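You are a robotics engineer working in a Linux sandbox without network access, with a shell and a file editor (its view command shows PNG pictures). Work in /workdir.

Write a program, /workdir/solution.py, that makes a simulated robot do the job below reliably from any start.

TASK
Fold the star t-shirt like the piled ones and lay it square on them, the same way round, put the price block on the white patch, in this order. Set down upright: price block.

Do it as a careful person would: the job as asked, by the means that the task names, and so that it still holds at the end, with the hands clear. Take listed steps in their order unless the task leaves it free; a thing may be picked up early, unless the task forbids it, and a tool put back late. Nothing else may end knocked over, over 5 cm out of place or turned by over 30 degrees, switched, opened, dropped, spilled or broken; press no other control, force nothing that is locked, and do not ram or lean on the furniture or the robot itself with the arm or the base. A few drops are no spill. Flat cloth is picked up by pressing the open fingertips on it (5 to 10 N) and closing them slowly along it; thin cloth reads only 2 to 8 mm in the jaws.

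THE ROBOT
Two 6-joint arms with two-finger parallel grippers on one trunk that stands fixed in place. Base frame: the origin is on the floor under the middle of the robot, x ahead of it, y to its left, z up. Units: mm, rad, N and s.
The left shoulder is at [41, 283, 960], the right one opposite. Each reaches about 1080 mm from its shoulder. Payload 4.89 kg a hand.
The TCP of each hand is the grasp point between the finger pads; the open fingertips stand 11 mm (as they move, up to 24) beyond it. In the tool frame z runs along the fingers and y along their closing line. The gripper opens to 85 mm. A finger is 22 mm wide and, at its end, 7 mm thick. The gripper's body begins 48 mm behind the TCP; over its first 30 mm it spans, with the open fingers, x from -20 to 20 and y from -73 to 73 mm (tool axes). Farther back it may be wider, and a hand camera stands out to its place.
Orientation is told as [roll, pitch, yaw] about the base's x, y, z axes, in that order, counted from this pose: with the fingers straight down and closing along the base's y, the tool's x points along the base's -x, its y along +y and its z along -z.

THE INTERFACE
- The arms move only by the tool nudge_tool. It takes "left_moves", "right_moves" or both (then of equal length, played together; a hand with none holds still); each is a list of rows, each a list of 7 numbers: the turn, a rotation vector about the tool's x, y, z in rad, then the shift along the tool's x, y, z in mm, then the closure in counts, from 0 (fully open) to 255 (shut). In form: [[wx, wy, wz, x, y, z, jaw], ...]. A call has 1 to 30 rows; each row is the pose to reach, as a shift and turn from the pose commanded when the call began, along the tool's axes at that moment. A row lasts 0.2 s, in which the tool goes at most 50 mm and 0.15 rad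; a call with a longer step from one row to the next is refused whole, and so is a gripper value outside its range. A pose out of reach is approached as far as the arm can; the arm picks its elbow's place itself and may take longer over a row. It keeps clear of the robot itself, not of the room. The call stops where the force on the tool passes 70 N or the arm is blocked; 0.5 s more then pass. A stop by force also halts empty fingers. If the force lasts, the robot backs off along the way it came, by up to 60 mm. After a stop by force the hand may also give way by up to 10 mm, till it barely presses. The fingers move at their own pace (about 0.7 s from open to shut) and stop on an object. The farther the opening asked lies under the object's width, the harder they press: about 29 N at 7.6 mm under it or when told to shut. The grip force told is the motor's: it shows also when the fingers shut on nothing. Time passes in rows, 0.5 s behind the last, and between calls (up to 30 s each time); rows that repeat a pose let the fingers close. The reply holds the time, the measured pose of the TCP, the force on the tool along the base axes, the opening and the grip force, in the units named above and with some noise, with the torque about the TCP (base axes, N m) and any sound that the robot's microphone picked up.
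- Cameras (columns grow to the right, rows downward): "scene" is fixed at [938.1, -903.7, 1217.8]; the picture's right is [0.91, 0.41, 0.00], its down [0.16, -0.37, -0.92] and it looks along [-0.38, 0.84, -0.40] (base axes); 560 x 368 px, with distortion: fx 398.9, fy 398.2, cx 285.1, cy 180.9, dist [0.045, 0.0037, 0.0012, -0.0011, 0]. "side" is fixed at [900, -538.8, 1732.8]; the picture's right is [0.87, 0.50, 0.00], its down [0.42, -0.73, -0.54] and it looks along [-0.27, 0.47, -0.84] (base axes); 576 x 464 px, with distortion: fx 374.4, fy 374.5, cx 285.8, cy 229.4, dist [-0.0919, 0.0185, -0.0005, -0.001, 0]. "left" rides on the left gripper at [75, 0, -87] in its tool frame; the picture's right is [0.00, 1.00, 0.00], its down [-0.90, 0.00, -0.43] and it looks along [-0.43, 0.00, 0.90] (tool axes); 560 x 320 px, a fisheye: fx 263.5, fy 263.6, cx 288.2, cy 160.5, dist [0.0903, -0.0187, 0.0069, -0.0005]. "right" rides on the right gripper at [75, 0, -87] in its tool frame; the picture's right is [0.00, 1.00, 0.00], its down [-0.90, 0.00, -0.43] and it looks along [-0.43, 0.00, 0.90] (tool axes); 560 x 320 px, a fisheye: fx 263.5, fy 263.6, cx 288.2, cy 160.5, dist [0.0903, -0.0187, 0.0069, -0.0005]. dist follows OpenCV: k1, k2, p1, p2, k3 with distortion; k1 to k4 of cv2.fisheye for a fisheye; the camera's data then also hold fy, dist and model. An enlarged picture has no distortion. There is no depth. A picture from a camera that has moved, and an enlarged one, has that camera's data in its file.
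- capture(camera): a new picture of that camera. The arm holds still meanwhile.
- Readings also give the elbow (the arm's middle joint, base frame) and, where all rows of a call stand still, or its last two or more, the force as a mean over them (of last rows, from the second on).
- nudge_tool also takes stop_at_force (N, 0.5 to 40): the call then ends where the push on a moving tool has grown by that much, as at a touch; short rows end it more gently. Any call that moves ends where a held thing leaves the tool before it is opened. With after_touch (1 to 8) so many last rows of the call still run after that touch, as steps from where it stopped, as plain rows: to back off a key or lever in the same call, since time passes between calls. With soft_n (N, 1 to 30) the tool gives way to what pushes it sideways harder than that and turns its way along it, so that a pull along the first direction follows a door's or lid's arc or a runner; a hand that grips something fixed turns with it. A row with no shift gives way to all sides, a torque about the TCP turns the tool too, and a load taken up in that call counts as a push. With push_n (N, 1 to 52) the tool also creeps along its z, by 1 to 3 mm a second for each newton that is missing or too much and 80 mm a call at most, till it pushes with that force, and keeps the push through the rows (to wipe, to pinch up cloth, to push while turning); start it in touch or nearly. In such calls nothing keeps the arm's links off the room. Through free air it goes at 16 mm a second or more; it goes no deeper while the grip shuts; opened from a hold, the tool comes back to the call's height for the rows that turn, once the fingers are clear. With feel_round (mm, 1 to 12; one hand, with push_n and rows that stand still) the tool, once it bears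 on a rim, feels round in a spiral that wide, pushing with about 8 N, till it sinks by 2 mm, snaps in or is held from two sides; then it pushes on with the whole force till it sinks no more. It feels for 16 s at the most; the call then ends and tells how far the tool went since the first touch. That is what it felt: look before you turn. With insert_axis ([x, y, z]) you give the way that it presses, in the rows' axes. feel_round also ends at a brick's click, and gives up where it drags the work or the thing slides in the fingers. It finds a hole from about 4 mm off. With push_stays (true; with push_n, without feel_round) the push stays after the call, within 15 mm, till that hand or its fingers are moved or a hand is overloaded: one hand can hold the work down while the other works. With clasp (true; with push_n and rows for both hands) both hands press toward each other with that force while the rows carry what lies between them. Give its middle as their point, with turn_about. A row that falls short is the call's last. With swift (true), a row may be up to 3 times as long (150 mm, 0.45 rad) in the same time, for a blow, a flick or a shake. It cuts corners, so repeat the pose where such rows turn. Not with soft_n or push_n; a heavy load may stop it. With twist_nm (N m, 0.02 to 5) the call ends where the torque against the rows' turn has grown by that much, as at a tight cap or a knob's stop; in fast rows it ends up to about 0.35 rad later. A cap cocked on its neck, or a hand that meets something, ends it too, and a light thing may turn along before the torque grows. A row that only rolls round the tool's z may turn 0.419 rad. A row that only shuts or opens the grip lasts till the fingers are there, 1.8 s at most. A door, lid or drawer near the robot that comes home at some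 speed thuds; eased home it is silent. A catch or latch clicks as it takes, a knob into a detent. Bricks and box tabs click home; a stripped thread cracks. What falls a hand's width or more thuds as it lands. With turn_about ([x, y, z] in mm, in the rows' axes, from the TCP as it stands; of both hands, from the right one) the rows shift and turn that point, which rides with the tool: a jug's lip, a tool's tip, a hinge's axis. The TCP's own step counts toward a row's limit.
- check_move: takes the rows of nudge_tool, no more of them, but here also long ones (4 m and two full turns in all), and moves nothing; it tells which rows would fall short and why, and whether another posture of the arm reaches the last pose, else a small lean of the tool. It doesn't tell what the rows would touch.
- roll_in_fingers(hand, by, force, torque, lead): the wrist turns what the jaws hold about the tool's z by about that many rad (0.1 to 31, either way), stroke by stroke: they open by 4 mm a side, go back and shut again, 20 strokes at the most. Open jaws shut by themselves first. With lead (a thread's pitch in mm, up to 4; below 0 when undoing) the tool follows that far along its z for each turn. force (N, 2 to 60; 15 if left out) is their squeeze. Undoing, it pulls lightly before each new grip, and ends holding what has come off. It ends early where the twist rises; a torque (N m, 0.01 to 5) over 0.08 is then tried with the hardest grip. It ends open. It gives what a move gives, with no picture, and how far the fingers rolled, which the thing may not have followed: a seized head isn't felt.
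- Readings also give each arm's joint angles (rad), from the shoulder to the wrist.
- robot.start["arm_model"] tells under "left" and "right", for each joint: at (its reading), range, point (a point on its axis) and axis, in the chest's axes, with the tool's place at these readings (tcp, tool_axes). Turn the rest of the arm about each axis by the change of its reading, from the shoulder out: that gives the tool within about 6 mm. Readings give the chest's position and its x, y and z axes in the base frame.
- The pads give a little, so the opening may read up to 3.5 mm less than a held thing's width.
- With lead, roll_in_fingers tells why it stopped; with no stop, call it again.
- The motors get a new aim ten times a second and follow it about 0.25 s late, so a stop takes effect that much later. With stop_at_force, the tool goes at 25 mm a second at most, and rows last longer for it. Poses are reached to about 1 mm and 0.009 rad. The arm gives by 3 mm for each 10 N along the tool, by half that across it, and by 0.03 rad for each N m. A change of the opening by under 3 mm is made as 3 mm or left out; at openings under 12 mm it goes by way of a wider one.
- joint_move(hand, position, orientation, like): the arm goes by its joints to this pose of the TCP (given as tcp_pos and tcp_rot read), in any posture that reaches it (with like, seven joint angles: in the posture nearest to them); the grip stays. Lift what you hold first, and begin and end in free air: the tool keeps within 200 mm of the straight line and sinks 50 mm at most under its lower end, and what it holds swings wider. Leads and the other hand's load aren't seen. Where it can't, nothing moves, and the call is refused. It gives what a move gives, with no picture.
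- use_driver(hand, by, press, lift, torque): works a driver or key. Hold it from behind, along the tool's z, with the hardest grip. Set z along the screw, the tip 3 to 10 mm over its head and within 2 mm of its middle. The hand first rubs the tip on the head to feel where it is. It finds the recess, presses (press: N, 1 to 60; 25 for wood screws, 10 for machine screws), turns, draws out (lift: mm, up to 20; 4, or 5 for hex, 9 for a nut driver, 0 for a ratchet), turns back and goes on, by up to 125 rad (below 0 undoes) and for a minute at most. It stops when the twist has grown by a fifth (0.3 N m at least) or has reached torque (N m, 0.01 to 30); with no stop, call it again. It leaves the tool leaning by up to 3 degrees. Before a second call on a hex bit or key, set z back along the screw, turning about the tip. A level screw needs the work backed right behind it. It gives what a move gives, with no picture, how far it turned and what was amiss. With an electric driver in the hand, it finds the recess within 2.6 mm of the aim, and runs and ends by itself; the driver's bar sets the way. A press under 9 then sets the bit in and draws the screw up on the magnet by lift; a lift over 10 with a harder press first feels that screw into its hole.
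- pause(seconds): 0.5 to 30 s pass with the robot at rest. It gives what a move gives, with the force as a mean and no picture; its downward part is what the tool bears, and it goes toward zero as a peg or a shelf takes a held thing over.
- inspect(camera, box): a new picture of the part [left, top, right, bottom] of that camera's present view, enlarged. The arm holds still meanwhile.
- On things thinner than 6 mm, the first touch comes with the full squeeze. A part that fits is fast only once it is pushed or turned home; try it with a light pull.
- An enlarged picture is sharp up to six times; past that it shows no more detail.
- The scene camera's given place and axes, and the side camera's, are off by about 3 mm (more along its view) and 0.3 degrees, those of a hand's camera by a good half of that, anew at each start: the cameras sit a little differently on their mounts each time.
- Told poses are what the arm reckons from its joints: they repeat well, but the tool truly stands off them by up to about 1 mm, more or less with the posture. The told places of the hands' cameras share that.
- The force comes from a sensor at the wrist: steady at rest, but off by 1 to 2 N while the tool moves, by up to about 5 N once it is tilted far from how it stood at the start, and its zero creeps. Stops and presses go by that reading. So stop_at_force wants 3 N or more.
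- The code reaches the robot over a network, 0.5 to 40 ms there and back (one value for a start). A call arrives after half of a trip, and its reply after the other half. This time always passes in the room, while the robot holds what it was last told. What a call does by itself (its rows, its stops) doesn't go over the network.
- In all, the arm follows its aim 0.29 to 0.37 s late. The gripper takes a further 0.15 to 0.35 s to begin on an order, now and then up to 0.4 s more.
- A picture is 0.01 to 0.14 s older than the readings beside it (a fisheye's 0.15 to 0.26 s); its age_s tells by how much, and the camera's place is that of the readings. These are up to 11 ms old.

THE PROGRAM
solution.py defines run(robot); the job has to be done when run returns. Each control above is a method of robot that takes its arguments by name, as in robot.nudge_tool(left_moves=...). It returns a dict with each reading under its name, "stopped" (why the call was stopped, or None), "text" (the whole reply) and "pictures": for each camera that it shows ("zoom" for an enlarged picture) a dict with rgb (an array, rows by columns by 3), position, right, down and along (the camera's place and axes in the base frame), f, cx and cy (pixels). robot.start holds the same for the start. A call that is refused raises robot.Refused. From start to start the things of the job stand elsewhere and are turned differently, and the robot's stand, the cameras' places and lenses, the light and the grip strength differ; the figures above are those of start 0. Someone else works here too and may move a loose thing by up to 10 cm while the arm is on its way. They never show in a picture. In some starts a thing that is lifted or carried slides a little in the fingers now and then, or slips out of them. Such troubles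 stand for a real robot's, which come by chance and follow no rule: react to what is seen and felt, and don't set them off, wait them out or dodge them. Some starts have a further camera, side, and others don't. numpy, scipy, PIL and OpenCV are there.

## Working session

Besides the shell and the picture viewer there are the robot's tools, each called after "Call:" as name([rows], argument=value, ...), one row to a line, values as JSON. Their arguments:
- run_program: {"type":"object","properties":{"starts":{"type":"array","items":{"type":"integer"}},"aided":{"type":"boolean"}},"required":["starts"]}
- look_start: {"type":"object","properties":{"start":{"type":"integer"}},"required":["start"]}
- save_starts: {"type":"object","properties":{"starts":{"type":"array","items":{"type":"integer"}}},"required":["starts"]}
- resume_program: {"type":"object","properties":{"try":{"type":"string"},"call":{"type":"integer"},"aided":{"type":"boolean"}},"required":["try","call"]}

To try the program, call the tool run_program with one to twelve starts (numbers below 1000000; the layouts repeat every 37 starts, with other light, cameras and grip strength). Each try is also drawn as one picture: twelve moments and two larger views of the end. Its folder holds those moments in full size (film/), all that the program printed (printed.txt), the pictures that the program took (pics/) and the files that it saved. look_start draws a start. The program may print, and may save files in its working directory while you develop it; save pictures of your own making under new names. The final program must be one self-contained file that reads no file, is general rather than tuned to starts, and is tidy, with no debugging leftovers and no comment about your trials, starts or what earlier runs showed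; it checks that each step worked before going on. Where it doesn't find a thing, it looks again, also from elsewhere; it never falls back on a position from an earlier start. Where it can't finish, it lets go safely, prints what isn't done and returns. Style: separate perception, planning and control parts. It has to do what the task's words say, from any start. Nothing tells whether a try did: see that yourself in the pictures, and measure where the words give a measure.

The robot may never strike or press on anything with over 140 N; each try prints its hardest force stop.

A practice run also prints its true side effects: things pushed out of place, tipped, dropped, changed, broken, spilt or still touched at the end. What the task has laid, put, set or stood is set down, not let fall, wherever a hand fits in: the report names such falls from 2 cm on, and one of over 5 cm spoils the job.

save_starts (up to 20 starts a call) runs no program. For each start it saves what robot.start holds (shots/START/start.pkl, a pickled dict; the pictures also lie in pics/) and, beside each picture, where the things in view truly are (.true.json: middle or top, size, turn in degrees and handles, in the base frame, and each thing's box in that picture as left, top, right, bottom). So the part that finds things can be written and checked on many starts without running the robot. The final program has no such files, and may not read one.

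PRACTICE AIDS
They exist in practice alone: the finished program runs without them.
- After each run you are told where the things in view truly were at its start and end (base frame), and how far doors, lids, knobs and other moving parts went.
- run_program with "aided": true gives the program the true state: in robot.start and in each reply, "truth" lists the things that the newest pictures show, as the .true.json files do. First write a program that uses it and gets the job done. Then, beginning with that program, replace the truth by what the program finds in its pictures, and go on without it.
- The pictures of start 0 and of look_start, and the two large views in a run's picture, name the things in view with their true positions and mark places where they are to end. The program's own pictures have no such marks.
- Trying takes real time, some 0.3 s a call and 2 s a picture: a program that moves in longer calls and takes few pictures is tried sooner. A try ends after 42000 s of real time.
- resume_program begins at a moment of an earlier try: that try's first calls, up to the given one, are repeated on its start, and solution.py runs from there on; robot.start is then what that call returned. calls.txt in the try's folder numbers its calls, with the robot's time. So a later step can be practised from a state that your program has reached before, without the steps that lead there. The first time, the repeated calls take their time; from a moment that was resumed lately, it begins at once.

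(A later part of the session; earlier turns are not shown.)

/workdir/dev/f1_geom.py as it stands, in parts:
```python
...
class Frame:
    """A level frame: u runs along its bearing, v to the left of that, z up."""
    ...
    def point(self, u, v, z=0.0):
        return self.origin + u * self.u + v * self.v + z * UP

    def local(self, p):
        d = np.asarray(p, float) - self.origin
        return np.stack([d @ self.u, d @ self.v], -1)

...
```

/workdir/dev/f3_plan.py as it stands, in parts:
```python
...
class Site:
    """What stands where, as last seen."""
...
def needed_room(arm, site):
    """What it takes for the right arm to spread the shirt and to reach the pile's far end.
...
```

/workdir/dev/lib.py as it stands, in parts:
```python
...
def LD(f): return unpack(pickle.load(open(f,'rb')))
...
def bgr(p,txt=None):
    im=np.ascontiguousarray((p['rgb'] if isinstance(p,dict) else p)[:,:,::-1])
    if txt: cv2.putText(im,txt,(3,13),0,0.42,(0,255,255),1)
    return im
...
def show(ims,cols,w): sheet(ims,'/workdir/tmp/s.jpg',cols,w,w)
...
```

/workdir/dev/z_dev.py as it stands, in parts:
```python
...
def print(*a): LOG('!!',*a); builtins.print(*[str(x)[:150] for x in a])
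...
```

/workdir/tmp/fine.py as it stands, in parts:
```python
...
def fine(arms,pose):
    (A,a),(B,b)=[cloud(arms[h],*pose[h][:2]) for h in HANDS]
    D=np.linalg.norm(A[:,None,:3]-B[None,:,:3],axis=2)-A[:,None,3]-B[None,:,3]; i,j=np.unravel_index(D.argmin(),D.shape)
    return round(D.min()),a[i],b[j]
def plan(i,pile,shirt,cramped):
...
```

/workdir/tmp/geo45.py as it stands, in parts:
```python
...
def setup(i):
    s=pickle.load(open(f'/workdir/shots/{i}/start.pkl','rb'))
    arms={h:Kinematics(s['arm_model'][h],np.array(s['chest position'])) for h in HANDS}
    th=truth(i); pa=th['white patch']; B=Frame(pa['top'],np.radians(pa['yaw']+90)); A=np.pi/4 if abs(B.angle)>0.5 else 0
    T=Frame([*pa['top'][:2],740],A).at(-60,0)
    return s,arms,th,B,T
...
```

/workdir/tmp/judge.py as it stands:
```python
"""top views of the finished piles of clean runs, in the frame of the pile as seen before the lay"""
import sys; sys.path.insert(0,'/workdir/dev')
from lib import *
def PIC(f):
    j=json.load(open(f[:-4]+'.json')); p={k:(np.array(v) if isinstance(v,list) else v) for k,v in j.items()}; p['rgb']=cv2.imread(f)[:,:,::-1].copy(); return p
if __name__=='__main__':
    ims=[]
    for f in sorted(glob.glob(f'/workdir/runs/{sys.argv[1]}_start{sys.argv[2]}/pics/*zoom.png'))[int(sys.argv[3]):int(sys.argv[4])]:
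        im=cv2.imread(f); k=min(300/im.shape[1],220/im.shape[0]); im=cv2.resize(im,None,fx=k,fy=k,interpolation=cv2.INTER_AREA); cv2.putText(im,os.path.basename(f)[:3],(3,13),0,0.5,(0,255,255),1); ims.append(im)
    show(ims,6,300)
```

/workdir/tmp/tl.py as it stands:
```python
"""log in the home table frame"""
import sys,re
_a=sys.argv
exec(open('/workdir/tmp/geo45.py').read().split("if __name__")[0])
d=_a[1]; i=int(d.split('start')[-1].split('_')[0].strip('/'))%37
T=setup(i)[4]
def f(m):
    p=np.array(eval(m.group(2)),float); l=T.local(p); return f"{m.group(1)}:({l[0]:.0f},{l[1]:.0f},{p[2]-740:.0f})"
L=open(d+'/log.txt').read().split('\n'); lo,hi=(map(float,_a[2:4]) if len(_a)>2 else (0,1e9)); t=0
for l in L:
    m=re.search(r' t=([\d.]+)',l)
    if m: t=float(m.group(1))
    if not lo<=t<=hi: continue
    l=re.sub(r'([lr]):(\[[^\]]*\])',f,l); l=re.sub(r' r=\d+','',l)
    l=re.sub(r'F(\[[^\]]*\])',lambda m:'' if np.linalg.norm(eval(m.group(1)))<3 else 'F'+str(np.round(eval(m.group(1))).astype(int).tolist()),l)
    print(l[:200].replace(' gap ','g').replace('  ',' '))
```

Call:
run_program(starts=[3917,3954,3991,4028,3930,3967,4004,4041], aided=true)

```text
start 3917: the program ran to its end; ended at 409 s after 259 calls; force stops 0; side effects: none; picture: runs/053_start3917/film.png
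truly, at the start (base frame, mm): blue star t-shirt middle [244.0, 823.0, 778.0], its own corners (two of the hem, then the upper outer ends) [[179.0, 800.0, 746.0], [232.0, 818.0, 745.0], [301.0, 744.0, 745.0], [161.0, 881.0, 749.0]], the middle of its top edge [329.0, 848.0, 745.0], 21% lying open; price block middle [802.0, 174.0, 755.0], turned 129.0 degrees; white patch top [592.0, 257.0, 748.0], turned -45.0 degrees; folded blue t-shirt middle [718.0, 375.0, 779.0], turned -44.0 degrees; folded blue t-shirt middle [722.0, 385.0, 758.0], turned -47.0 degrees; black stall board middle [690.0, 354.0, 744.0], turned -45.0 degrees
truly, at the end (base frame, mm): blue star t-shirt middle [698.0, 378.0, 802.0], its own corners (two of the hem, then the upper outer ends) [[772.0, 435.0, 791.0], [801.0, 407.0, 791.0], [689.0, 411.0, 806.0], [751.0, 374.0, 791.0]], the middle of its top edge [767.0, 458.0, 798.0], 28% lying open; price block middle [590.0, 254.0, 763.0], turned 134.0 degrees; white patch top [590.0, 255.0, 748.0], turned -45.0 degrees; white tub middle [239.0, 815.0, 780.0], turned -70.0 degrees; purple dotty washi roll middle [952.0, 65.0, 747.0], turned -3.0 degrees; green dotty washi roll middle [1009.0, 8.0, 747.0], turned -114.0 degrees

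start 3954: the program ran to its end; ended at 402 s after 256 calls; force stops 0; side effects: stall board was pushed out of place; picture: runs/053_start3954/film.png
truly, at the start (base frame, mm): blue star t-shirt middle [244.0, 823.0, 778.0], its own corners (two of the hem, then the upper outer ends) [[179.0, 800.0, 746.0], [232.0, 818.0, 745.0], [301.0, 744.0, 745.0], [161.0, 881.0, 749.0]], the middle of its top edge [329.0, 848.0, 745.0], 21% lying open; price block middle [802.0, 174.0, 755.0], turned 129.0 degrees; white patch top [592.0, 257.0, 748.0], turned -45.0 degrees; white tub middle [239.0, 818.0, 780.0], turned -70.0 degrees; black stall board middle [690.0, 354.0, 744.0], turned -45.0 degrees; folded blue t-shirt middle [718.0, 375.0, 779.0], turned -44.0 degrees; folded blue t-shirt middle [722.0, 385.0, 758.0], turned -47.0 degrees
truly, at the end (base frame, mm): blue star t-shirt middle [675.0, 199.0, 796.0], its own corners (two of the hem, then the upper outer ends) [[709.0, 237.0, 799.0], [698.0, 234.0, 791.0], [670.0, 199.0, 805.0], [650.0, 226.0, 764.0]], the middle of its top edge [744.0, 269.0, 808.0], 23% lying open; price block middle [691.0, 29.0, 763.0], turned 134.0 degrees; white patch top [636.0, 85.0, 748.0], turned -45.0 degrees; folded blue t-shirt middle [761.0, 204.0, 779.0], turned -44.0 degrees; black stall board middle [733.0, 182.0, 744.0], turned -45.0 degrees; folded blue t-shirt middle [765.0, 214.0, 758.0], turned -46.0 degrees; purple dotty washi roll middle [952.0, 65.0, 747.0], turned -3.0 degrees; green dotty washi roll middle [1009.0, 8.0, 747.0], turned -114.0 degrees
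The shirt is taken up anew: it lies 39 mm off the pile.
The shirt is taken up anew: a move ended early: a pose is out of reach.
Not done: folding the shirt, as it did not come out right.
Not done: placing the price block, which comes after the shirt.
Not done: laying the shirt down, as a move ended early: a pose is out of reach.
Not done: putting the board back, as a move ended early: a pose is out of reach.
Not done: putting the tub back, as the tub is not to be seen: a move ended early: a pose is out of reach.
Not done: taking the hands away, as a move ended early: a pose is out of reach.

start 3991: the program ran to its end; ended at 402 s after 249 calls; force stops 0; side effects: none; picture: runs/053_start3991/film.png
truly, at the start (base frame, mm): blue star t-shirt middle [244.0, 823.0, 778.0], its own corners (two of the hem, then the upper outer ends) [[179.0, 800.0, 746.0], [232.0, 818.0, 745.0], [301.0, 744.0, 745.0], [161.0, 881.0, 749.0]], the middle of its top edge [329.0, 848.0, 745.0], 21% lying open; price block middle [802.0, 174.0, 755.0], turned 129.0 degrees; white patch top [592.0, 257.0, 748.0], turned -45.0 degrees
truly, at the end (base frame, mm): blue star t-shirt middle [696.0, 359.0, 802.0], its own corners (two of the hem, then the upper outer ends) [[752.0, 362.0, 793.0], [787.0, 406.0, 791.0], [688.0, 388.0, 808.0], [736.0, 346.0, 797.0]], the middle of its top edge [779.0, 437.0, 794.0], 27% lying open; price block middle [593.0, 255.0, 763.0], turned 134.0 degrees; white patch top [592.0, 254.0, 748.0], turned -46.0 degrees; white tub middle [240.0, 816.0, 780.0], turned -71.0 degrees; purple dotty washi roll middle [952.0, 65.0, 747.0], turned -3.0 degrees; green dotty washi roll middle [1009.0, 8.0, 747.0], turned -114.0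 degrees

start 4028: the program ran to its end; ended at 398 s after 259 calls; force stops 0; side effects: none; picture: runs/053_start4028/film.png
truly, at the start (base frame, mm): blue star t-shirt middle [244.0, 823.0, 778.0], its own corners (two of the hem, then the upper outer ends) [[179.0, 800.0, 746.0], [232.0, 818.0, 745.0], [301.0, 744.0, 745.0], [161.0, 881.0, 749.0]], the middle of its top edge [329.0, 848.0, 745.0], 21% lying open; price block middle [802.0, 174.0, 755.0], turned 129.0 degrees; white patch top [592.0, 257.0, 748.0], turned -45.0 degrees; folded blue t-shirt middle [718.0, 375.0, 779.0], turned -44.0 degrees
truly, at the end (base frame, mm): blue star t-shirt middle [700.0, 359.0, 804.0], its own corners (two of the hem, then the upper outer ends) [[781.0, 369.0, 791.0], [787.0, 405.0, 791.0], [690.0, 384.0, 815.0], [755.0, 382.0, 792.0]], the middle of its top edge [766.0, 440.0, 795.0], 25% lying open; price block middle [595.0, 258.0, 763.0], turned 135.0 degrees; white patch top [593.0, 255.0, 748.0], turned -46.0 degrees; white tub middle [242.0, 813.0, 780.0], turned -70.0 degrees; purple dotty washi roll middle [952.0, 65.0, 747.0], turned -3.0 degrees; green dotty washi roll middle [1009.0, 8.0, 747.0], turned -114.0 degrees

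start 3930: the program ran to its end; ended at 206 s after 171 calls; force stops 0; side effects: none; picture: runs/053_start3930/film.png
truly, at the start (base frame, mm): blue star t-shirt middle [244.0, 865.0, 778.0], its own corners (two of the hem, then the upper outer ends) [[186.0, 828.0, 746.0], [234.0, 858.0, 745.0], [318.0, 801.0, 745.0], [151.0, 903.0, 749.0]], the middle of its top edge [322.0, 908.0, 745.0], 21% lying open; price block middle [858.0, 215.0, 755.0], turned 113.0 degrees; white patch top [596.0, 317.0, 748.0], turned -44.0 degrees
truly, at the end (base frame, mm): blue star t-shirt middle [247.0, 864.0, 777.0], its own corners (two of the hem, then the upper outer ends) [[189.0, 827.0, 746.0], [237.0, 856.0, 745.0], [320.0, 799.0, 745.0], [154.0, 902.0, 749.0]], the middle of its top edge [326.0, 907.0, 745.0], 21% lying open; price block middle [653.0, 256.0, 763.0], turned 136.0 degrees; white patch top [594.0, 314.0, 748.0], turned -44.0 degrees; white tub middle [243.0, 857.0, 780.0], turned -58.0 degrees; purple dotty washi roll middle [987.0, 100.0, 747.0], turned -3.0 degrees
Not done: folding the shirt, as the board does not go where it should.
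Not done: placing the price block, which comes after the shirt.

start 3967: the program ran to its end; ended at 207 s after 171 calls; force stops 0; side effects: none; picture: runs/053_start3967/film.png
truly, at the start (base frame, mm): blue star t-shirt middle [244.0, 865.0, 778.0], its own corners (two of the hem, then the upper outer ends) [[186.0, 828.0, 746.0], [234.0, 858.0, 745.0], [318.0, 801.0, 745.0], [151.0, 903.0, 749.0]], the middle of its top edge [322.0, 908.0, 745.0], 21% lying open; price block middle [858.0, 215.0, 755.0], turned 113.0 degrees; white patch top [596.0, 317.0, 748.0], turned -44.0 degrees
truly, at the end (base frame, mm): blue star t-shirt middle [245.0, 865.0, 777.0], its own corners (two of the hem, then the upper outer ends) [[186.0, 828.0, 746.0], [234.0, 857.0, 745.0], [317.0, 799.0, 745.0], [151.0, 903.0, 749.0]], the middle of its top edge [323.0, 907.0, 745.0], 21% lying open; price block middle [652.0, 254.0, 763.0], turned 135.0 degrees; white patch top [594.0, 316.0, 748.0], turned -44.0 degrees; white tub middle [241.0, 858.0, 780.0], turned -58.0 degrees
Not done: folding the shirt, as the board does not go where it should.
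Not done: placing the price block, which comes after the shirt.

start 4004: the program ran to its end; ended at 222 s after 182 calls; force stops 0; side effects: none; picture: runs/053_start4004/film.png
truly, at the start (base frame, mm): blue star t-shirt middle [244.0, 865.0, 778.0], its own corners (two of the hem, then the upper outer ends) [[186.0, 828.0, 746.0], [234.0, 858.0, 745.0], [318.0, 801.0, 745.0], [151.0, 903.0, 749.0]], the middle of its top edge [322.0, 908.0, 745.0], 21% lying open; price block middle [858.0, 215.0, 755.0], turned 113.0 degrees; white patch top [596.0, 317.0, 748.0], turned -44.0 degrees; folded blue t-shirt middle [720.0, 437.0, 779.0], turned -43.0 degrees; folded blue t-shirt middle [724.0, 447.0, 758.0], turned -46.0 degrees; black stall board middle [692.0, 415.0, 744.0], turned -44.0 degrees
truly, at the end (base frame, mm): blue star t-shirt middle [246.0, 864.0, 777.0], its own corners (two of the hem, then the upper outer ends) [[188.0, 827.0, 746.0], [236.0, 857.0, 745.0], [320.0, 800.0, 745.0], [152.0, 901.0, 749.0]], the middle of its top edge [324.0, 908.0, 745.0], 21% lying open; price block middle [653.0, 255.0, 763.0], turned 132.0 degrees; white patch top [596.0, 317.0, 748.0], turned -44.0 degrees; white tub middle [242.0, 857.0, 780.0], turned -58.0 degrees; purple dotty washi roll middle [987.0, 100.0, 747.0], turned -3.0 degrees; green dotty washi roll middle [1044.0, 43.0, 747.0], turned -114.0 degrees
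Not done: folding the shirt, as the board does not go where it should.
Not done: placing the price block, which comes after the shirt.

start 4041: the program ran to its end; ended at 208 s after 171 calls; force stops 0; side effects: none; picture: runs/053_start4041/film.png
truly, at the start (base frame, mm): blue star t-shirt middle [244.0, 865.0, 778.0], its own corners (two of the hem, then the upper outer ends) [[186.0, 828.0, 746.0], [234.0, 858.0, 745.0], [318.0, 801.0, 745.0], [151.0, 903.0, 749.0]], the middle of its top edge [322.0, 908.0, 745.0], 21% lying open; price block middle [858.0, 215.0, 755.0], turned 113.0 degrees; white patch top [596.0, 317.0, 748.0], turned -44.0 degrees; white tub middle [241.0, 859.0, 780.0], turned -58.0 degrees; folded blue t-shirt middle [720.0, 437.0, 779.0], turned -43.0 degrees; folded blue t-shirt middle [724.0, 447.0, 758.0], turned -46.0 degrees; black stall board middle [692.0, 415.0, 744.0], turned -44.0 degrees
truly, at the end (base frame, mm): blue star t-shirt middle [246.0, 865.0, 777.0], its own corners (two of the hem, then the upper outer ends) [[187.0, 828.0, 746.0], [235.0, 857.0, 745.0], [319.0, 800.0, 745.0], [152.0, 903.0, 749.0]], the middle of its top edge [324.0, 907.0, 745.0], 21% lying open; price block middle [651.0, 252.0, 763.0], turned 137.0 degrees; white patch top [596.0, 313.0, 748.0], turned -44.0 degrees; white tub middle [242.0, 858.0, 780.0], turned -58.0 degrees; purple dotty washi roll middle [987.0, 100.0, 747.0], turned -3.0 degrees
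Not done: folding the shirt, as the board does not go where it should.
Not done: placing the price block, which comes after the shirt.
```

```bash
cd /workdir; python3 tmp/tl.py runs/053_start3930 | cut -c1-200 | grep -v "^right_\|^left_" | sed -n '/== slide_board/,/== put_down/p' | head -60; echo; python3 tmp/tl.py runs/053_start3917 | cut -c1-200 | grep -v "^right_\|^left_" | sed -n '/== draw_board/,/== pick_up/p' | head -40
```

```text
== slide_board
  t=71.8 n=13 l:(197,156,57) g76.0 r:(-189,-235,242) g85.3 
  t=74.3 n=1 l:(197,156,16) g76.0 stopped in row 1 (left hand): the force on the tool changed by as much as was asked; the c 
  t=81.8 n=5 l:(204,-11,17) F[-2, 2, 0]g76.0 
  t=82.7 n=1 l:(204,2,19) g76.0 
  t=84.8 n=8 l:(203,7,143) g76.0 
  t=88.6 n=16 l:(128,643,239) g82.8 r:(28,-145,205) g85.3 
seek the white patch ([703, 216, 749], 45.6)
== draw_board
  t=90.6 n=6 l:(131,494,240) g82.8 r:(94,-146,41) g65.9 
  t=92.1 n=1 r:(94,-146,27) g65.9 stopped in row 1 (right hand): the force on the tool changed by as much as was asked; the 
  t=95.2 n=9 r:(28,-149,27) F[-1, -1, 19]g66.2 
  t=99.4 n=8 r:(23,-148,139) g80.6 
  t=100.8 n=4 l:(131,494,240) g82.8 r:(13,-148,197) g85.3 
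seek the white patch ([660, 168, 749], 46.5)
  t=102.4 n=4 l:(131,494,240) g82.8 r:(29,-150,30) g66.2 
  t=103.5 n=1 r:(28,-149,27) g66.2 stopped in row 1 (right hand): the force on the tool changed by as much as was asked; the 
  t=106.4 n=9 r:(-35,-152,21) F[2, 1, 7]g67.3 
  t=109.7 n=8 r:(-41,-153,140) g80.3 
  t=111.3 n=5 l:(131,494,240) g82.8 r:(-18,-153,204) g85.3 
seek the white patch ([627, 132, 749], 45.6)
  t=113.2 n=5 l:(131,494,240) g82.8 r:(-21,-153,36) g66.2 
  t=114.5 n=1 r:(-21,-153,27) g66.2 stopped in row 1 (right hand): the force on the tool changed by as much as was asked; the 
  t=116.7 n=5 r:(-38,-152,22) F[3, 2, 6]g66.2 
  t=119.8 n=8 r:(-43,-153,141) g80.6 
  t=121.4 n=5 l:(131,494,240) g82.8 r:(-26,-151,204) g85.3 
seek the white patch ([624, 132, 749], 44.7)
  t=123.1 n=5 l:(131,494,240) g82.8 r:(-22,-150,37) g67.0 
  t=124.5 n=1 r:(-22,-150,27) g67.0 stopped in row 1 (right hand): the force on the tool changed by as much as was asked; the 
  t=126.1 n=5 r:(-38,-151,21) F[2, 2, 6]g67.3 
  t=129.2 n=8 r:(-43,-151,141) g79.9 
  t=130.8 n=5 l:(131,494,240) g82.8 r:(-26,-150,204) g85.3 
seek the white patch ([623, 132, 749], 43.9)
  t=132.6 n=5 l:(131,494,240) g82.8 r:(-21,-149,38) g66.2 
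  t=133.9 n=1 r:(-21,-151,27) g66.2 stopped in row 1 (right hand): the force on the tool changed by as much as was asked; the 
  t=136.1 n=5 r:(-38,-150,22) F[2, 2, 6]g65.9 
  t=139.5 n=8 r:(-42,-150,142) g80.3 
  t=141.1 n=5 l:(131,494,240) g82.8 r:(-25,-148,204) g85.3 
seek the white patch ([620, 130, 749], 44.7)
!! Not done: folding the shirt, as the board does not go where it should.
!! Not done: placing the price block, which comes after the shirt.
== put_down
== slide_board
  t=164.2 n=6 l:(131,494,240) g82.8 r:(71,-255,296) g85.3 
seek the price block ([756, 149, 741], 44.5)
  t=169.3 n=19 l:(198,-295,56) g76.7 r:(-186,-386,240) g85.3 
  t=171.9 n=1 l:(199,-296,15) g77.0 stopped in row 1 (left hand): the force on the tool changed by as much as was asked; the c 
  t=179.3 n=5 l:(203,-130,16) F[2, -4, 0]g77.0 
  t=180.2 n=1 l:(204,-145,19) g76.7 
  t=182.4 n=8 l:(203,-148,142) g76.7 
  t=186.2 n=16 l:(138,494,246) g82.8 r:(18,-5,205) g85.3 
seek the white patch ([593, 316, 749], 45.6)
== return_tub
  t=189.4 n=12 l:(242,621,567) g82.8 r:(-186,-386,240) g85.3 
seek the tub ([140, 960, 741], 46.3)
  t=192.5 n=10 l:(200,643,119) g34.6 
  t=194.7 n=1 l:(200,643,78) g34.6 
  t=196.1 n=4 l:(195,644,72) g2.9 
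  t=198.0 n=6 l:(162,501,74) g2.9 
  t=201.0 n=9 l:(159,502,206) g29.9 

== draw_board
  t=92.6 n=6 l:(180,494,242) g82.8 r:(92,-151,40) g66.0 
  t=93.9 n=1 r:(92,-151,27) F[0, -1, 4]g66.3 
  t=97.0 n=9 r:(25,-150,27) F[2, 2, 19]g64.5 
  t=100.4 n=8 r:(19,-150,139) g80.3 
  t=102.1 n=5 l:(180,494,242) g82.8 r:(44,-149,198) g85.2 
seek the white patch ([652, 103, 749], 44.8)
  t=103.9 n=4 l:(180,494,242) g82.8 r:(23,-151,30) g66.3 
  t=105.0 n=1 r:(23,-151,27) g66.3 stopped in row 1 (right hand): the force on the tool changed by as much as was asked; the 
  t=107.6 n=6 r:(-4,-151,27) F[5, 4, 11]g66.3 
  t=111.3 n=8 r:(-10,-152,143) g80.0 
  t=113.0 n=5 l:(180,494,242) g82.8 r:(13,-151,200) g83.1 
seek the white patch ([636, 84, 749], 45.7)
== pick_up
== draw_board
  t=319.3 n=8 l:(177,494,244) g85.2 r:(-90,-153,34) g66.0 
  t=320.6 n=1 r:(-90,-153,19) g66.0 
  t=324.7 n=2 r:(-6,-153,20) g66.0 
  t=327.4 n=8 r:(-9,-153,143) g80.0 
  t=329.1 n=5 l:(177,495,243) g85.2 r:(28,-152,208) g85.2 
seek the white patch ([683, 132, 749], 44.8)
  t=331.1 n=5 l:(177,494,244) g85.2 r:(-23,-152,36) g66.0 
  t=332.4 n=1 r:(-23,-152,20) g65.7 
  t=334.4 n=1 r:(8,-152,21) F[-1, -2, 2]g66.0 
  t=337.1 n=8 r:(6,-152,143) g80.0 
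  t=338.7 n=4 l:(177,494,243) g85.2 r:(54,-152,209) g84.9 
seek the white patch ([694, 143, 749], 45.7)
== slide_board
  t=340.9 n=6 l:(177,494,244) g85.2 r:(76,-257,321) g84.9 
seek the price block ([748, 84, 741], 43.5)
  t=346.1 n=19 l:(194,-298,56) g76.0 r:(-139,-329,242) g84.9 
  t=348.8 n=1 l:(195,-298,15) g76.3 stopped in row 1 (left hand): the force on the tool changed by as much as was asked; the c 
  t=356.3 n=5 l:(200,-133,16) g76.0 
  t=357.2 n=1 l:(199,-147,18) g76.0 
  t=359.5 n=8 l:(200,-150,143) g76.0 
  t=363.5 n=16 l:(178,494,242) g85.2 r:(48,-4,210) g84.9 
seek the white patch ([590, 254, 749], 44.8)
== return_tub
  t=366.4 n=10 l:(225,668,563) g85.2 r:(-139,-330,242) g84.9 
seek the tub ([105, 937, 741], 46.3)
```

```bash
cd /workdir; python3 tmp/tl.py runs/053_start3954 | cut -c1-250 | grep -v "^right_\|^left_" | sed -n '/== lay_flat/,$p' | head -120; cat tmp/judge2.py | head -40; cat dev/tops.py | head -30
```

```text
== lay_flat
tilts {'right': 0.28}
  t=170.4 n=10 r:(32,206,368) g85.0 
  truth [[187, 472], [364, 595], [114, 613], [242, 163], [99, 352]] 0.61 top 69.0
seek the shirt 
fit 0.81 ([483, 415, 740], -115.7)
fit 0.58 ([308, 641, 740], 191.2)
flat star 1.1
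  t=172.6 n=7 r:(104,341,96) g30.4 
  t=173.8 n=3 r:(105,342,27) g30.4 
  t=181.7 n=9 r:(107,342,27) F[1, 1, 8]g2.3 
  t=183.3 n=5 r:(106,342,46) g2.3 
pinch True {'right': 0.45}
  t=187.9 n=18 l:(416,272,422) F[2, -4, -1]g2.3 r:(247,-64,406) F[-2, 7, -1]g2.3 
  t=191.4 n=14 l:(122,404,46) F[2, -3, 0]g2.0 r:(-27,69,41) F[-2, 4, 1]g2.3 
  t=194.5 n=9 l:(123,404,177) g45.2 r:(-26,68,171) g45.6 
== double_up
  t=197.7 n=13 l:(222,139,590) g85.0 r:(-135,-344,235) g85.0 
  truth [[344, 459], [134, 518], [33, 264], [305, 135], [66, 137]] 0.83 top 31.0
seek the star [([621, 234, 740], -65.2), '']
flat hem -430.98 [array([-221., 143.]), array([-221.    , -120.2335087])]
  t=201.2 n=13 l:(274,122,92) g32.4 r:(27,212,89) g32.4 
  t=202.5 n=3 l:(274,122,26) F[-2, 0, 8]g32.4 r:(27,212,25) F[-2, -1, 10]g32.8 
  t=211.1 n=9 l:(274,122,27) F[-1, -1, 7]g3.5 r:(28,211,26) F[1, 2, 6]g3.5 
  t=212.8 n=5 l:(274,123,47) g3.5 r:(27,212,46) g3.5 
pinch True {'left': 0.0, 'right': 0.0}
tilts {'left': 0.0, 'right': 0.15}
  t=216.5 n=15 l:(341,13,275) g3.5 r:(71,8,275) g3.5 
  t=220.7 n=13 l:(334,293,41) g3.5 r:(61,287,40) g3.5 
  t=223.9 n=9 l:(334,293,175) g22.2 r:(57,284,173) g21.4 
== slide_board
== lay_on_pile
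  t=227.2 n=12 l:(178,489,239) g85.0 r:(64,-160,338) g85.0 
  truth [[331, 259], [60, 295], [21, 376], [373, 338], [179, 247]] 0.49 top 31.0
seek the pile [([758, 197, 788], 46.8), [217.0, 180.0], ([838, 285, 788], 46.8)]
  t=230.3 n=11 l:(233,189,484) g85.0 r:(-139,-341,239) g85.0 
  truth [[331, 259], [60, 295], [21, 376], [373, 338], [179, 247]] 0.49 top 31.0
seek the star [([628, 402, 740], -45.8), '']
half waist [-229.7, -33.6] top -8.96 end -33.55 b -182.6 223.54
  t=233.4 n=12 l:(103,353,188) g34.3 
  t=237.1 n=15 l:(103,293,96) g34.3 r:(99,121,92) g42.1 
  t=238.6 n=3 l:(102,293,29) F[-1, -2, 11]g33.9 r:(99,121,26) F[0, 1, 6]g42.1 
  t=246.3 n=9 l:(102,295,30) F[0, -1, 8]g3.9 r:(99,121,28) F[-2, 1, 7]g4.3 
  t=248.8 n=5 l:(102,296,52) g2.3 r:(99,121,48) g4.3 
pinch True {'left': 0.3, 'right': -0.1}
tilts {'left': 0.3, 'right': 0.58}
  t=251.8 n=11 l:(153,297,406) g2.3 r:(138,116,399) F[-2, 4, -1]g4.3 
tilts {'left': 0.62, 'right': 0.84}
  t=257.0 n=17 l:(56,-86,429) g2.3 r:(196,-180,428) F[-4, 3, -1]g4.3 
  t=259.2 n=8 l:(39,-173,430) g2.3 r:(193,-231,428) F[-4, 2, -1]g4.3 
  t=262.2 n=12 l:(34,28,222) g2.3 r:(193,-40,218) F[-4, 1, 0]g4.3 
  t=265.1 n=11 l:(36,-223,90) g2.3 r:(203,-223,92) g4.3 
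  t=268.5 n=14 l:(39,-173,431) g2.3 r:(193,-229,430) F[-4, 2, -1]g4.3 
  t=271.7 n=12 l:(33,28,222) g2.3 r:(193,-40,219) F[-4, 1, -1]g4.3 
  t=274.5 n=11 l:(37,-223,89) g2.3 r:(202,-223,93) g4.3 
  t=278.0 n=14 l:(39,-173,431) g2.3 r:(193,-229,430) F[-3, 2, -1]g4.3 
  t=281.0 n=12 l:(34,28,222) g2.3 r:(192,-39,220) F[-3, 2, -1]g4.3 
  t=283.8 n=11 l:(36,-223,90) g2.3 r:(202,-223,92) g4.3 
  t=286.7 n=9 l:(25,-207,216) g26.5 r:(187,-227,220) g26.5 
== smooth
  t=290.3 n=15 l:(180,491,240) g85.0 
  t=297.1 n=30 r:(42,-163,132) g30.4 
  t=303.8 n=30 r:(138,-100,84) F[-1, 1, 6]g30.4 
  t=306.8 n=12 r:(183,-98,132) g30.4 
  t=309.1 n=8 l:(181,490,240) g85.0 r:(52,-160,340) g85.0 
PILED 38.78 star [1.1, -2.6] -2.49 rim [-133.0, -90.5] [122.3, 104.5]
PILED truth [[-106, 89], [-108, -75], [88, -85], [112, 65]] None top 40.61 neck [105.2, 9.0] own [[13, -46], [82, -37], [33, 33], [19, 5]] pile [([7.0, 2.0], -1), ([17.0, 6.0], -3)]
seek the pile 38.78
!! The shirt is taken up anew: it lies 39 mm off the pile.
== pick_up
  t=311.9 n=10 l:(240,824,321) g85.0 r:(-141,-341,240) g85.0 
  t=315.9 n=16 l:(254,232,588) g85.0 r:(-141,-341,240) g85.0 
  t=318.7 n=10 l:(180,491,240) g85.0 
  t=321.4 n=9 r:(184,-102,158) g40.2 
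  t=322.6 n=3 r:(184,-103,88) g40.2 
  t=326.3 n=9 r:(189,-103,82) F[0, 0, 8]g7.0 
  t=327.9 n=5 r:(188,-104,101) g6.6 
pinch True {'right': 0.35}
== take_corners
  t=331.0 n=12 l:(181,490,240) g85.0 r:(130,-105,624) F[-1, 3, -2]g6.6 
  t=336.3 n=23 l:(153,88,288) g85.0 
  t=338.7 n=9 l:(-8,4,288) F[-5, -2, 1]g85.0 
  t=340.8 n=6 l:(54,62,390) F[-4, -2, 0]g85.0 
TIP 2 [-81.4, 7.5, -67.2] 262 [116.8, 144.8, 182.8, 134.8]
  t=343.1 n=7 l:(107,-35,381) F[-5, -2, 1]g54.2 
  t=344.7 n=2 l:(107,-34,381) F[-5, -2, 0]g0.0 
  t=346.3 n=5 l:(48,66,393) F[-4, -3, 1]g69.8 
  t=349.6 n=13 l:(152,89,248) g85.0 
  t=352.1 n=9 l:(-8,4,248) F[-5, -2, 1]g85.0 
  t=354.1 n=6 l:(54,62,382) F[-4, -2, 0]g85.0 
TIP 2 [-79.5, 5.8, -71.2] 264 [116.8, 145.8, 182.8, 135.8]
  t=356.4 n=7 l:(107,-37,378) F[-4, -2, 0]g54.2 
  t=358.0 n=2 l:(107,-37,377) F[-4, -2, 0]g0.0 
  t=359.7 n=5 l:(49,62,389) F[-5, -2, 1]g71.0 
  t=362.9 n=13 l:(153,88,368) g84.6 
  t=365.4 n=9 l:(-8,4,368) F[-5, -1, 0]g84.6 
  t=367.4 n=6 l:(54,62,398) F[-4, -1, 1]g84.6 
TIP 2 [-27.4, -17.6, -63.2] 247 [116.8, 145.8, 182.8, 135.8]
  t=369.8 n=7 l:(128,-91,387) F[-5, -3, 0]g65.9 
  t=375.6 n=2 l:(128,-91,387) F[-4, -3, 0]g5.1 
  t=376.4 n=1 l:(128,-91,387) F[-5, -3, 0]g5.1 
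  t=378.1 n=5 l:(69,9,400) F[-4, -2, 0]g70.6 
  t=381.5 n=14 l:(153,88,208) F[-2, -2, 0]g85.0 
  t=384.0 n=9 l:(-8,4,208) F[-5, -2, 0]g85.0 
  t=386.0 n=6 l:(54,63,98) F[-4, -2, 1]g85.0 
TIP none
== put_down
  t=387.6 n=11 l:(78,148,125) F[-4, -1, 0]g85.0 r:(130,-104,624) F[-1, 3, -2]g6.6  out of reach, approached as far as the arm can: row 3 (row 3: the arm would meet the robot's body; short by
!! The shirt is taken up anew: a move ended early: a pose is out of reach.
!! Not done: folding the shirt, as it did not come out right.
!! Not done: placing the price block, which comes after the shirt.
== put_down
  t=388.4 n=9 l:(78,146,125) F[-4, -1, 0]g85.0 r:(130,-105,625) F[-1, 3, -2]g6.6  out of reach, approached as far as the arm can: row 1 (row 1: the arm would meet the robot's body; short by 
!! Not done: laying the shirt down, as a move ended early: a pose is out of reach.
== draw_board
  check left hand would fall short: row 1, 2, 3, 4, 5, 6, 7, 8, 9, 10, 11, 12, 13, 14 (row 1: the arm would meet the robot's body; short by 31.0 mm and 0.105 rad; anoth
  t=391.9 n=14 r:(-86,-158,33) g66.3 
  t=392.7 n=9 l:(78,146,125) F[-4, -1, 0]g85.0  out of reach, approached as far as the arm can: row 1 (row 1: the arm would meet the robot's body; short by 42.0 mm and 0.14 rad)
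!! Not done: putting the board back, as a move ended early: a pose is out of reach.
== return_tub
"""finished piles of clean runs, in the frame of the true top shirt of the pile as the program saw it before the lay"""
import sys; sys.path.insert(0,'/workdir/tmp')
from judge import *
def centre(p,z):
    h,w=p['rgb'].shape[:2]; d=p['along']+(w/2-p['cx'])/p['f']*p['right']+(h*0.45-p['cy'])/p['f']*p['down']; return p['position']+d*(z-p['position'][2])/d[2]
ims=[]
for dd in sorted(glob.glob(f'/workdir/runs/{sys.argv[1]}_*'),key=lambda d:open('/workdir/tmp/starts.txt').read().find(d.split('start')[-1])):
    s=int(dd.split('start')[-1]); pa=truth(s)['white patch']; B=Frame([*pa['top'][:2],788],np.radians(pa['yaw']+90)).at(170,0)
    seen=[]
    for f in sorted(glob.glob(dd+'/pics/*zoom.png')):
        n=int(os.path.basename(f)[:3])
        if not os.path.exists(f'{dd}/pics/{n-1:03d}_right.png'): continue
        p=PIC(f); c=B.local(centre(p,790))
        if abs(c[0])<70 and -200<c[1]<180:
            r=find_pile(TopView(p,B.at(0,c[1]),(-160,160),(-150,150)))
            if r: seen.append((p,r))
    if len(seen)<3: print(s,'no lay'); continue
    P,size,S0=seen[-2][1]; p=seen[-1][0]
    v=TopView(p,P,(-160,160),(-140,140),10,1.0); sil=Silhouette(v); rim=sil.rim_in(P)
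    v2=TopView(p,P,(-160,160),(-140,140),25,1.0); S=find_star(v2,P.angle)
    w=[np.ptp(rim[np.abs(rim[:,0]-u)<6,1]) for u in(-80,-40,0,40,70)]
    print(s,s%37,'pile',size.round(),'lo',rim.min(0).round(),'hi',rim.max(0).round(),'size',np.ptp(rim,axis=0).round(),'w',np.round(w).astype(int),'star',(S0.local(S.point(-161,0))+[161,0]).round(),round(np.degrees(S.angle-P.angle),1),'print',round(star_share(Silhouette(v2)),2))
    im=bgr(rectify(p,P,(-150,150),(-135,135),10,0.9),str(s)); cv2.rectangle(im,(150-105,167-127),(150+105,167+127),(0,0,255),1); ims.append(im)
show(ims,6,300)
import sys; sys.path.insert(0,'/workdir/dev')
from lib import *
run,tag=sys.argv[1:3]; ims=[]
ur,vr=eval(sys.argv[3]) if len(sys.argv)>3 else ((-110,400),(30,620))
for f in G(run+'*',tag):
    d=LD(f); ims.append(bgr(rectify(d['pics'][1],d['T'],ur,vr,float(sys.argv[4]) if len(sys.argv)>4 else 742,(vr[1]-vr[0])/390),name(f)))
show(ims,4,390)
```

```bash
cd /workdir; for s in 3917 3991 4028; do echo $s; grep -h "PILED\|half waist\|flat hem\|^!!\|short" runs/053_start$s/log.txt | cut -c1-220;  python3 tmp/tl.py runs/053_start$s | sed -n '/== lay_on_pile/,/pinch True/p' | tail -3| cut -c1-150; done; python3 - <<'E'
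import sys; sys.path.insert(0,'/workdir/dev')
from lib import *
import glob,os
ims=[]
for s in (3917,3954,3991,4028):
    fs=sorted(glob.glob(f'/workdir/runs/053_start{s}/d/*'))
    for tag,k in (('double_up',0),('lay_on_pile',1),('smooth',0)):
        f=[x for x in fs if tag in x][k]; d=LD(f); im=d['pic']['rgb']
        ims.append(bgr(cv2.resize(im,(400,int(400*im.shape[0]/im.shape[1]))),f'{s} {tag}'))
show(ims,3,400)
E
```

```text
3917
   t=151.5 r=468 n=5 l:[427, 469, 1176] F[-1.8, 1.1, 0.7] gap 85.2 r:[717, 232, 1362] F[1.1, -0.2, 0.2] gap 2.5   out of reach, approached as far as the arm can: row 5 (row 5: the arm would meet the robot's body; short b
flat hem -441.37 [array([-221.        ,  142.84041364]), array([-221.        , -122.77117551])]
half waist [-223.0, -23.2] top 2.19 end -23.17 b -170.57 196.13
   t=272.3 r=1331 n=11 l:[726, 94, 837] F[-0.6, 2.6, 0.4] gap 2.8 r:[852, 207, 830] F[-0.8, 0.2, 3.6] gap 5.6  d out of reach, approached as far as the arm can: row 11 (row 11: the arm would meet the other arm; short by 
   t=281.8 r=1442 n=11 l:[727, 94, 841] F[-0.5, 2.5, 0.4] gap 2.8 r:[853, 209, 832] F[-0.6, -0.6, 2.6] gap 5.6  d out of reach, approached as far as the arm can: row 11 (row 11: the arm would meet the other arm; short by
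   t=291.2 r=1563 n=11 l:[726, 95, 841] F[-0.5, 2.8, -0.2] gap 2.8 r:[853, 208, 833] F[-0.3, -0.7, 1.8] gap 5.6  d out of reach, approached as far as the arm can: row 11 (row 11: the arm would meet the other arm; short b
PILED 21.68 star [1.0, 20.0] -1.77 rim [-119.5, -83.0] [109.0, 106.0]
PILED truth [[-101, 84], [-97, -73], [102, -67], [114, 97]] None top 34.11 neck [105.0, 20.6] own [[92, 1], [91, -40], [17, 45], [32, -26]] pile [([9.0, -0.0], 0), ([19.0, 3.0], -3)]
  t=254.3 n=9 l:(92,305,28) F[-3, 0, 17]g3.1 r:(85,128,28) F[0, -1, 6]g5.9 
  t=256.0 n=5 l:(91,304,50) g3.1 r:(84,127,49) g5.9 
pinch True {'left': 0.3, 'right': -0.05}
3991
   t=145.4 r=443 n=5 l:[428, 475, 1174] F[-0.8, -0.6, 0.3] gap 85.1 r:[722, 230, 1359] F[-2.6, -0.6, 0.2] gap 2.6   out of reach, approached as far as the arm can: row 5 (row 5: the arm would meet the robot's body; short
flat hem -441.04 [array([-221.,  143.]), array([-221.       , -112.0809431])]
half waist [-221.2, -23.7] top -2.6 end -23.74 b -172.18 207.64
PILED 7.44 star [-3.2, 0.4] -0.05 rim [-114.9, -89.0] [96.1, 97.0]
PILED truth [[-110, 90], [-96, -85], [89, -84], [90, 100]] None top 35.23 neck [96.6, 3.6] own [[24, -29], [80, -24], [-1, 35], [2, -29]] pile [([7.0, 1.0], 0), ([18.0, 4.0], -3)]
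  t=255.6 n=9 l:(98,303,30) F[0, 0, 9]g8.0 r:(89,127,27) F[1, 0, 7]g4.5 
  t=257.9 n=5 l:(97,302,52) g3.5 r:(88,126,47) g4.5 
pinch True {'left': 0.3, 'right': -0.05}
4028
   t=145.5 r=451 n=5 l:[428, 474, 1174] F[1.9, -0.4, -1.0] gap 85.0 r:[714, 236, 1358] F[-1.0, 3.7, -1.1] gap 2.4   out of reach, approached as far as the arm can: row 5 (row 5: the arm would meet the robot's body; short
flat hem -434.36 [array([-221.        ,  141.79582341]), array([-221.        , -107.29315697])]
half waist [-221.4, -30.7] top -2.84 end -30.71 b -158.58 197.27
PILED 16.57 star [-4.4, 5.9] -0.25 rim [-122.5, -89.0] [90.7, 86.5]
PILED truth [[-126, 61], [-96, -87], [89, -68], [84, 91]] None top 43.78 neck [85.5, 14.4] own [[45, -46], [75, -26], [-8, 30], [37, -19]] pile [([5.0, 1.0], 0), ([15.0, 5.0], -2)]
  t=245.5 n=9 l:(97,294,31) F[-1, -2, 7]g4.9 r:(93,124,26) F[0, 1, 7]g3.8 
  t=247.2 n=5 l:(97,293,52) g4.9 r:(93,124,46) g3.8 
pinch True {'left': 0.3, 'right': -0.1}
```

View /workdir/tmp/s.jpg

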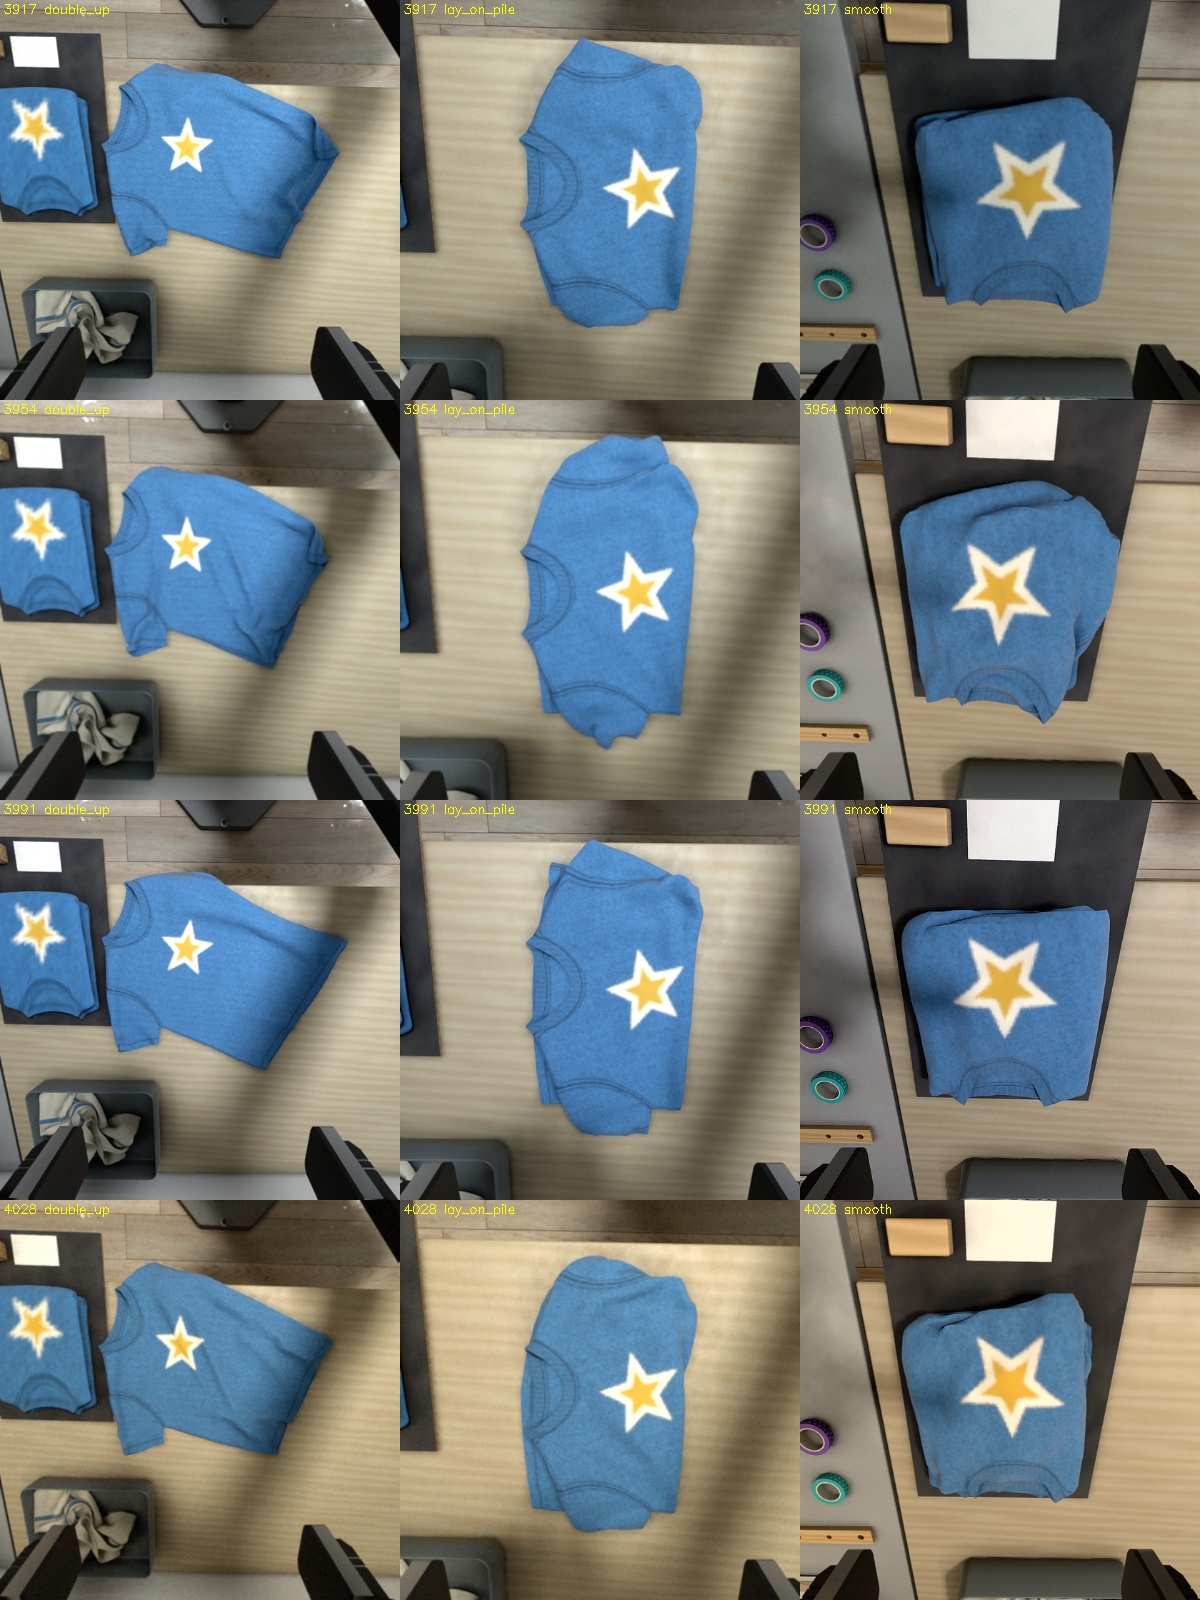

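```bash
cd /workdir; cat > tmp/fine3.py <<'E'
exec(open('/workdir/tmp/fine.py').read().split("if __name__=='__main__':\n    s,arms")[0])
for u in (110,120,130): plan(8,(u,-150,0),(190,85),True)
for i in (8,32):
    s,arms,th,B,T=setup(i); site=Site(); site.table=T; site.pile=Frame(B.point(170,0,40),B.angle); print(needed_room(arms['right'],site),T.local(site.pile.origin))
E
python3 tmp/fine3.py | grep -v rise; grep -h "seek the pile\|seek the table's edge" runs/053_start3930/log.txt runs/053_start3991/log.txt
```

```text
8 pile (110, -150, 0) pinch tilts [np.float64(0.3), np.float64(-0.4)] (110, 'base', 'cam')
   carry 144 fing-cam/164 | 67 fing-cam/96 | 42 tip-cam/74 | 21 link-base/46 | 24 link-base/47 | 47 fing-cam/76 | 9 fing-cam/22  tilt [0.62, 0.9]
   carry 150 tip-cam/172 | 70 tip-cam/101 | 44 tip-cam/80 | 30 tip-cam/59 | 31 tip-cam/59 | 58 tip-cam/86 | 10 fing-cam/46  tilt [0.84, 0.9]
   carry 153 tip-tip/172 | 86 tip-cam/114 | 60 tip-cam/93 | 46 link-base/69 | 47 link-base/68 | 65 fing-cam/91 | 7 fing-cam/42  tilt [0.62, 0.97]
   carry 154 tip-tip/177 | 88 tip-cam/120 | 62 tip-cam/98 | 49 tip-cam/83 | 49 tip-cam/82 | 72 tip-cam/102 | 12 fing-cam/49  tilt [0.84, 0.97]
   carry 138 tip-cam/160 | 57 tip-cam/89 | 32 tip-cam/69 | 18 tip-cam/43 | 21 tip-cam/45 | 48 fing-cam/77 | 13 fing-cam/42  tilt [0.84, 0.9]
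8 pile (120, -150, 0) pinch tilts [np.float64(0.3), np.float64(-0.4)] (110, 'base', 'cam')
   carry 144 fing-cam/164 | 67 tip-cam/95 | 41 tip-cam/75 | 21 link-base/44 | 22 link-base/47 | 48 fing-cam/77 | 6 base-w12/19  tilt [0.62, 0.95]
   carry 150 tip-cam/172 | 69 tip-cam/101 | 43 tip-cam/80 | 31 tip-cam/58 | 30 tip-cam/59 | 54 tip-cam/85 | 6 fing-cam/42  tilt [0.84, 0.95]
   carry 153 tip-tip/172 | 85 tip-cam/115 | 61 tip-cam/94 | 47 link-base/69 | 46 link-base/70 | 66 fing-cam/92 | 7 fing-cam/37  tilt [0.62, 1.01]
   carry 154 tip-tip/177 | 87 tip-cam/120 | 62 tip-cam/99 | 50 tip-cam/84 | 49 tip-cam/83 | 69 tip-cam/100 | 12 fing-cam/45  tilt [0.84, 1.01]
   carry 137 tip-cam/159 | 55 tip-cam/88 | 30 tip-cam/69 | 19 tip-cam/41 | 19 tip-cam/44 | 44 tip-cam/74 | 6 fing-cam/34  tilt [0.84, 0.95]
8 pile (130, -150, 0) pinch tilts [np.float64(0.3), np.float64(-0.4)] (110, 'base', 'cam')
   carry 144 fing-cam/164 | 65 tip-cam/95 | 41 tip-cam/76 | 22 link-base/43 | 21 link-base/44 | 49 tip-cam/77 | 0 base-w12/17  tilt [0.62, 1.0]
   carry 149 tip-cam/171 | 67 tip-cam/101 | 43 tip-cam/80 | 32 tip-cam/57 | 31 tip-cam/58 | 51 tip-cam/83 | 5 fing-cam/36  tilt [0.84, 1.0]
   carry 137 tip-cam/159 | 55 tip-cam/89 | 29 tip-cam/69 | 20 tip-cam/39 | 18 tip-cam/44 | 41 tip-cam/73 | 5 fing-cam/28  tilt [0.84, 1.0]
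(150, np.float64(135.0), 0.6) [229.97410818   2.96690909]
(150, np.float64(109.42403359940431), 0.45) [ 2.30000000e+02 -1.63105622e-14]
seek the table's edge ([316, 529, 741], 46.3)
seek the pile [([708, 429, 789], 47.4), [215.0, 178.0], ([790, 520, 789], 47.4)]
seek the table's edge ([310, 465, 740], 45.6)
seek the pile [([709, 366, 789], 46.2), [214.0, 177.0], ([793, 454, 789], 46.2)]
seek the pile [([757, 198, 789], 46.1), [216.0, 179.0], ([837, 285, 789], 46.1)]
seek the pile 7.44
```

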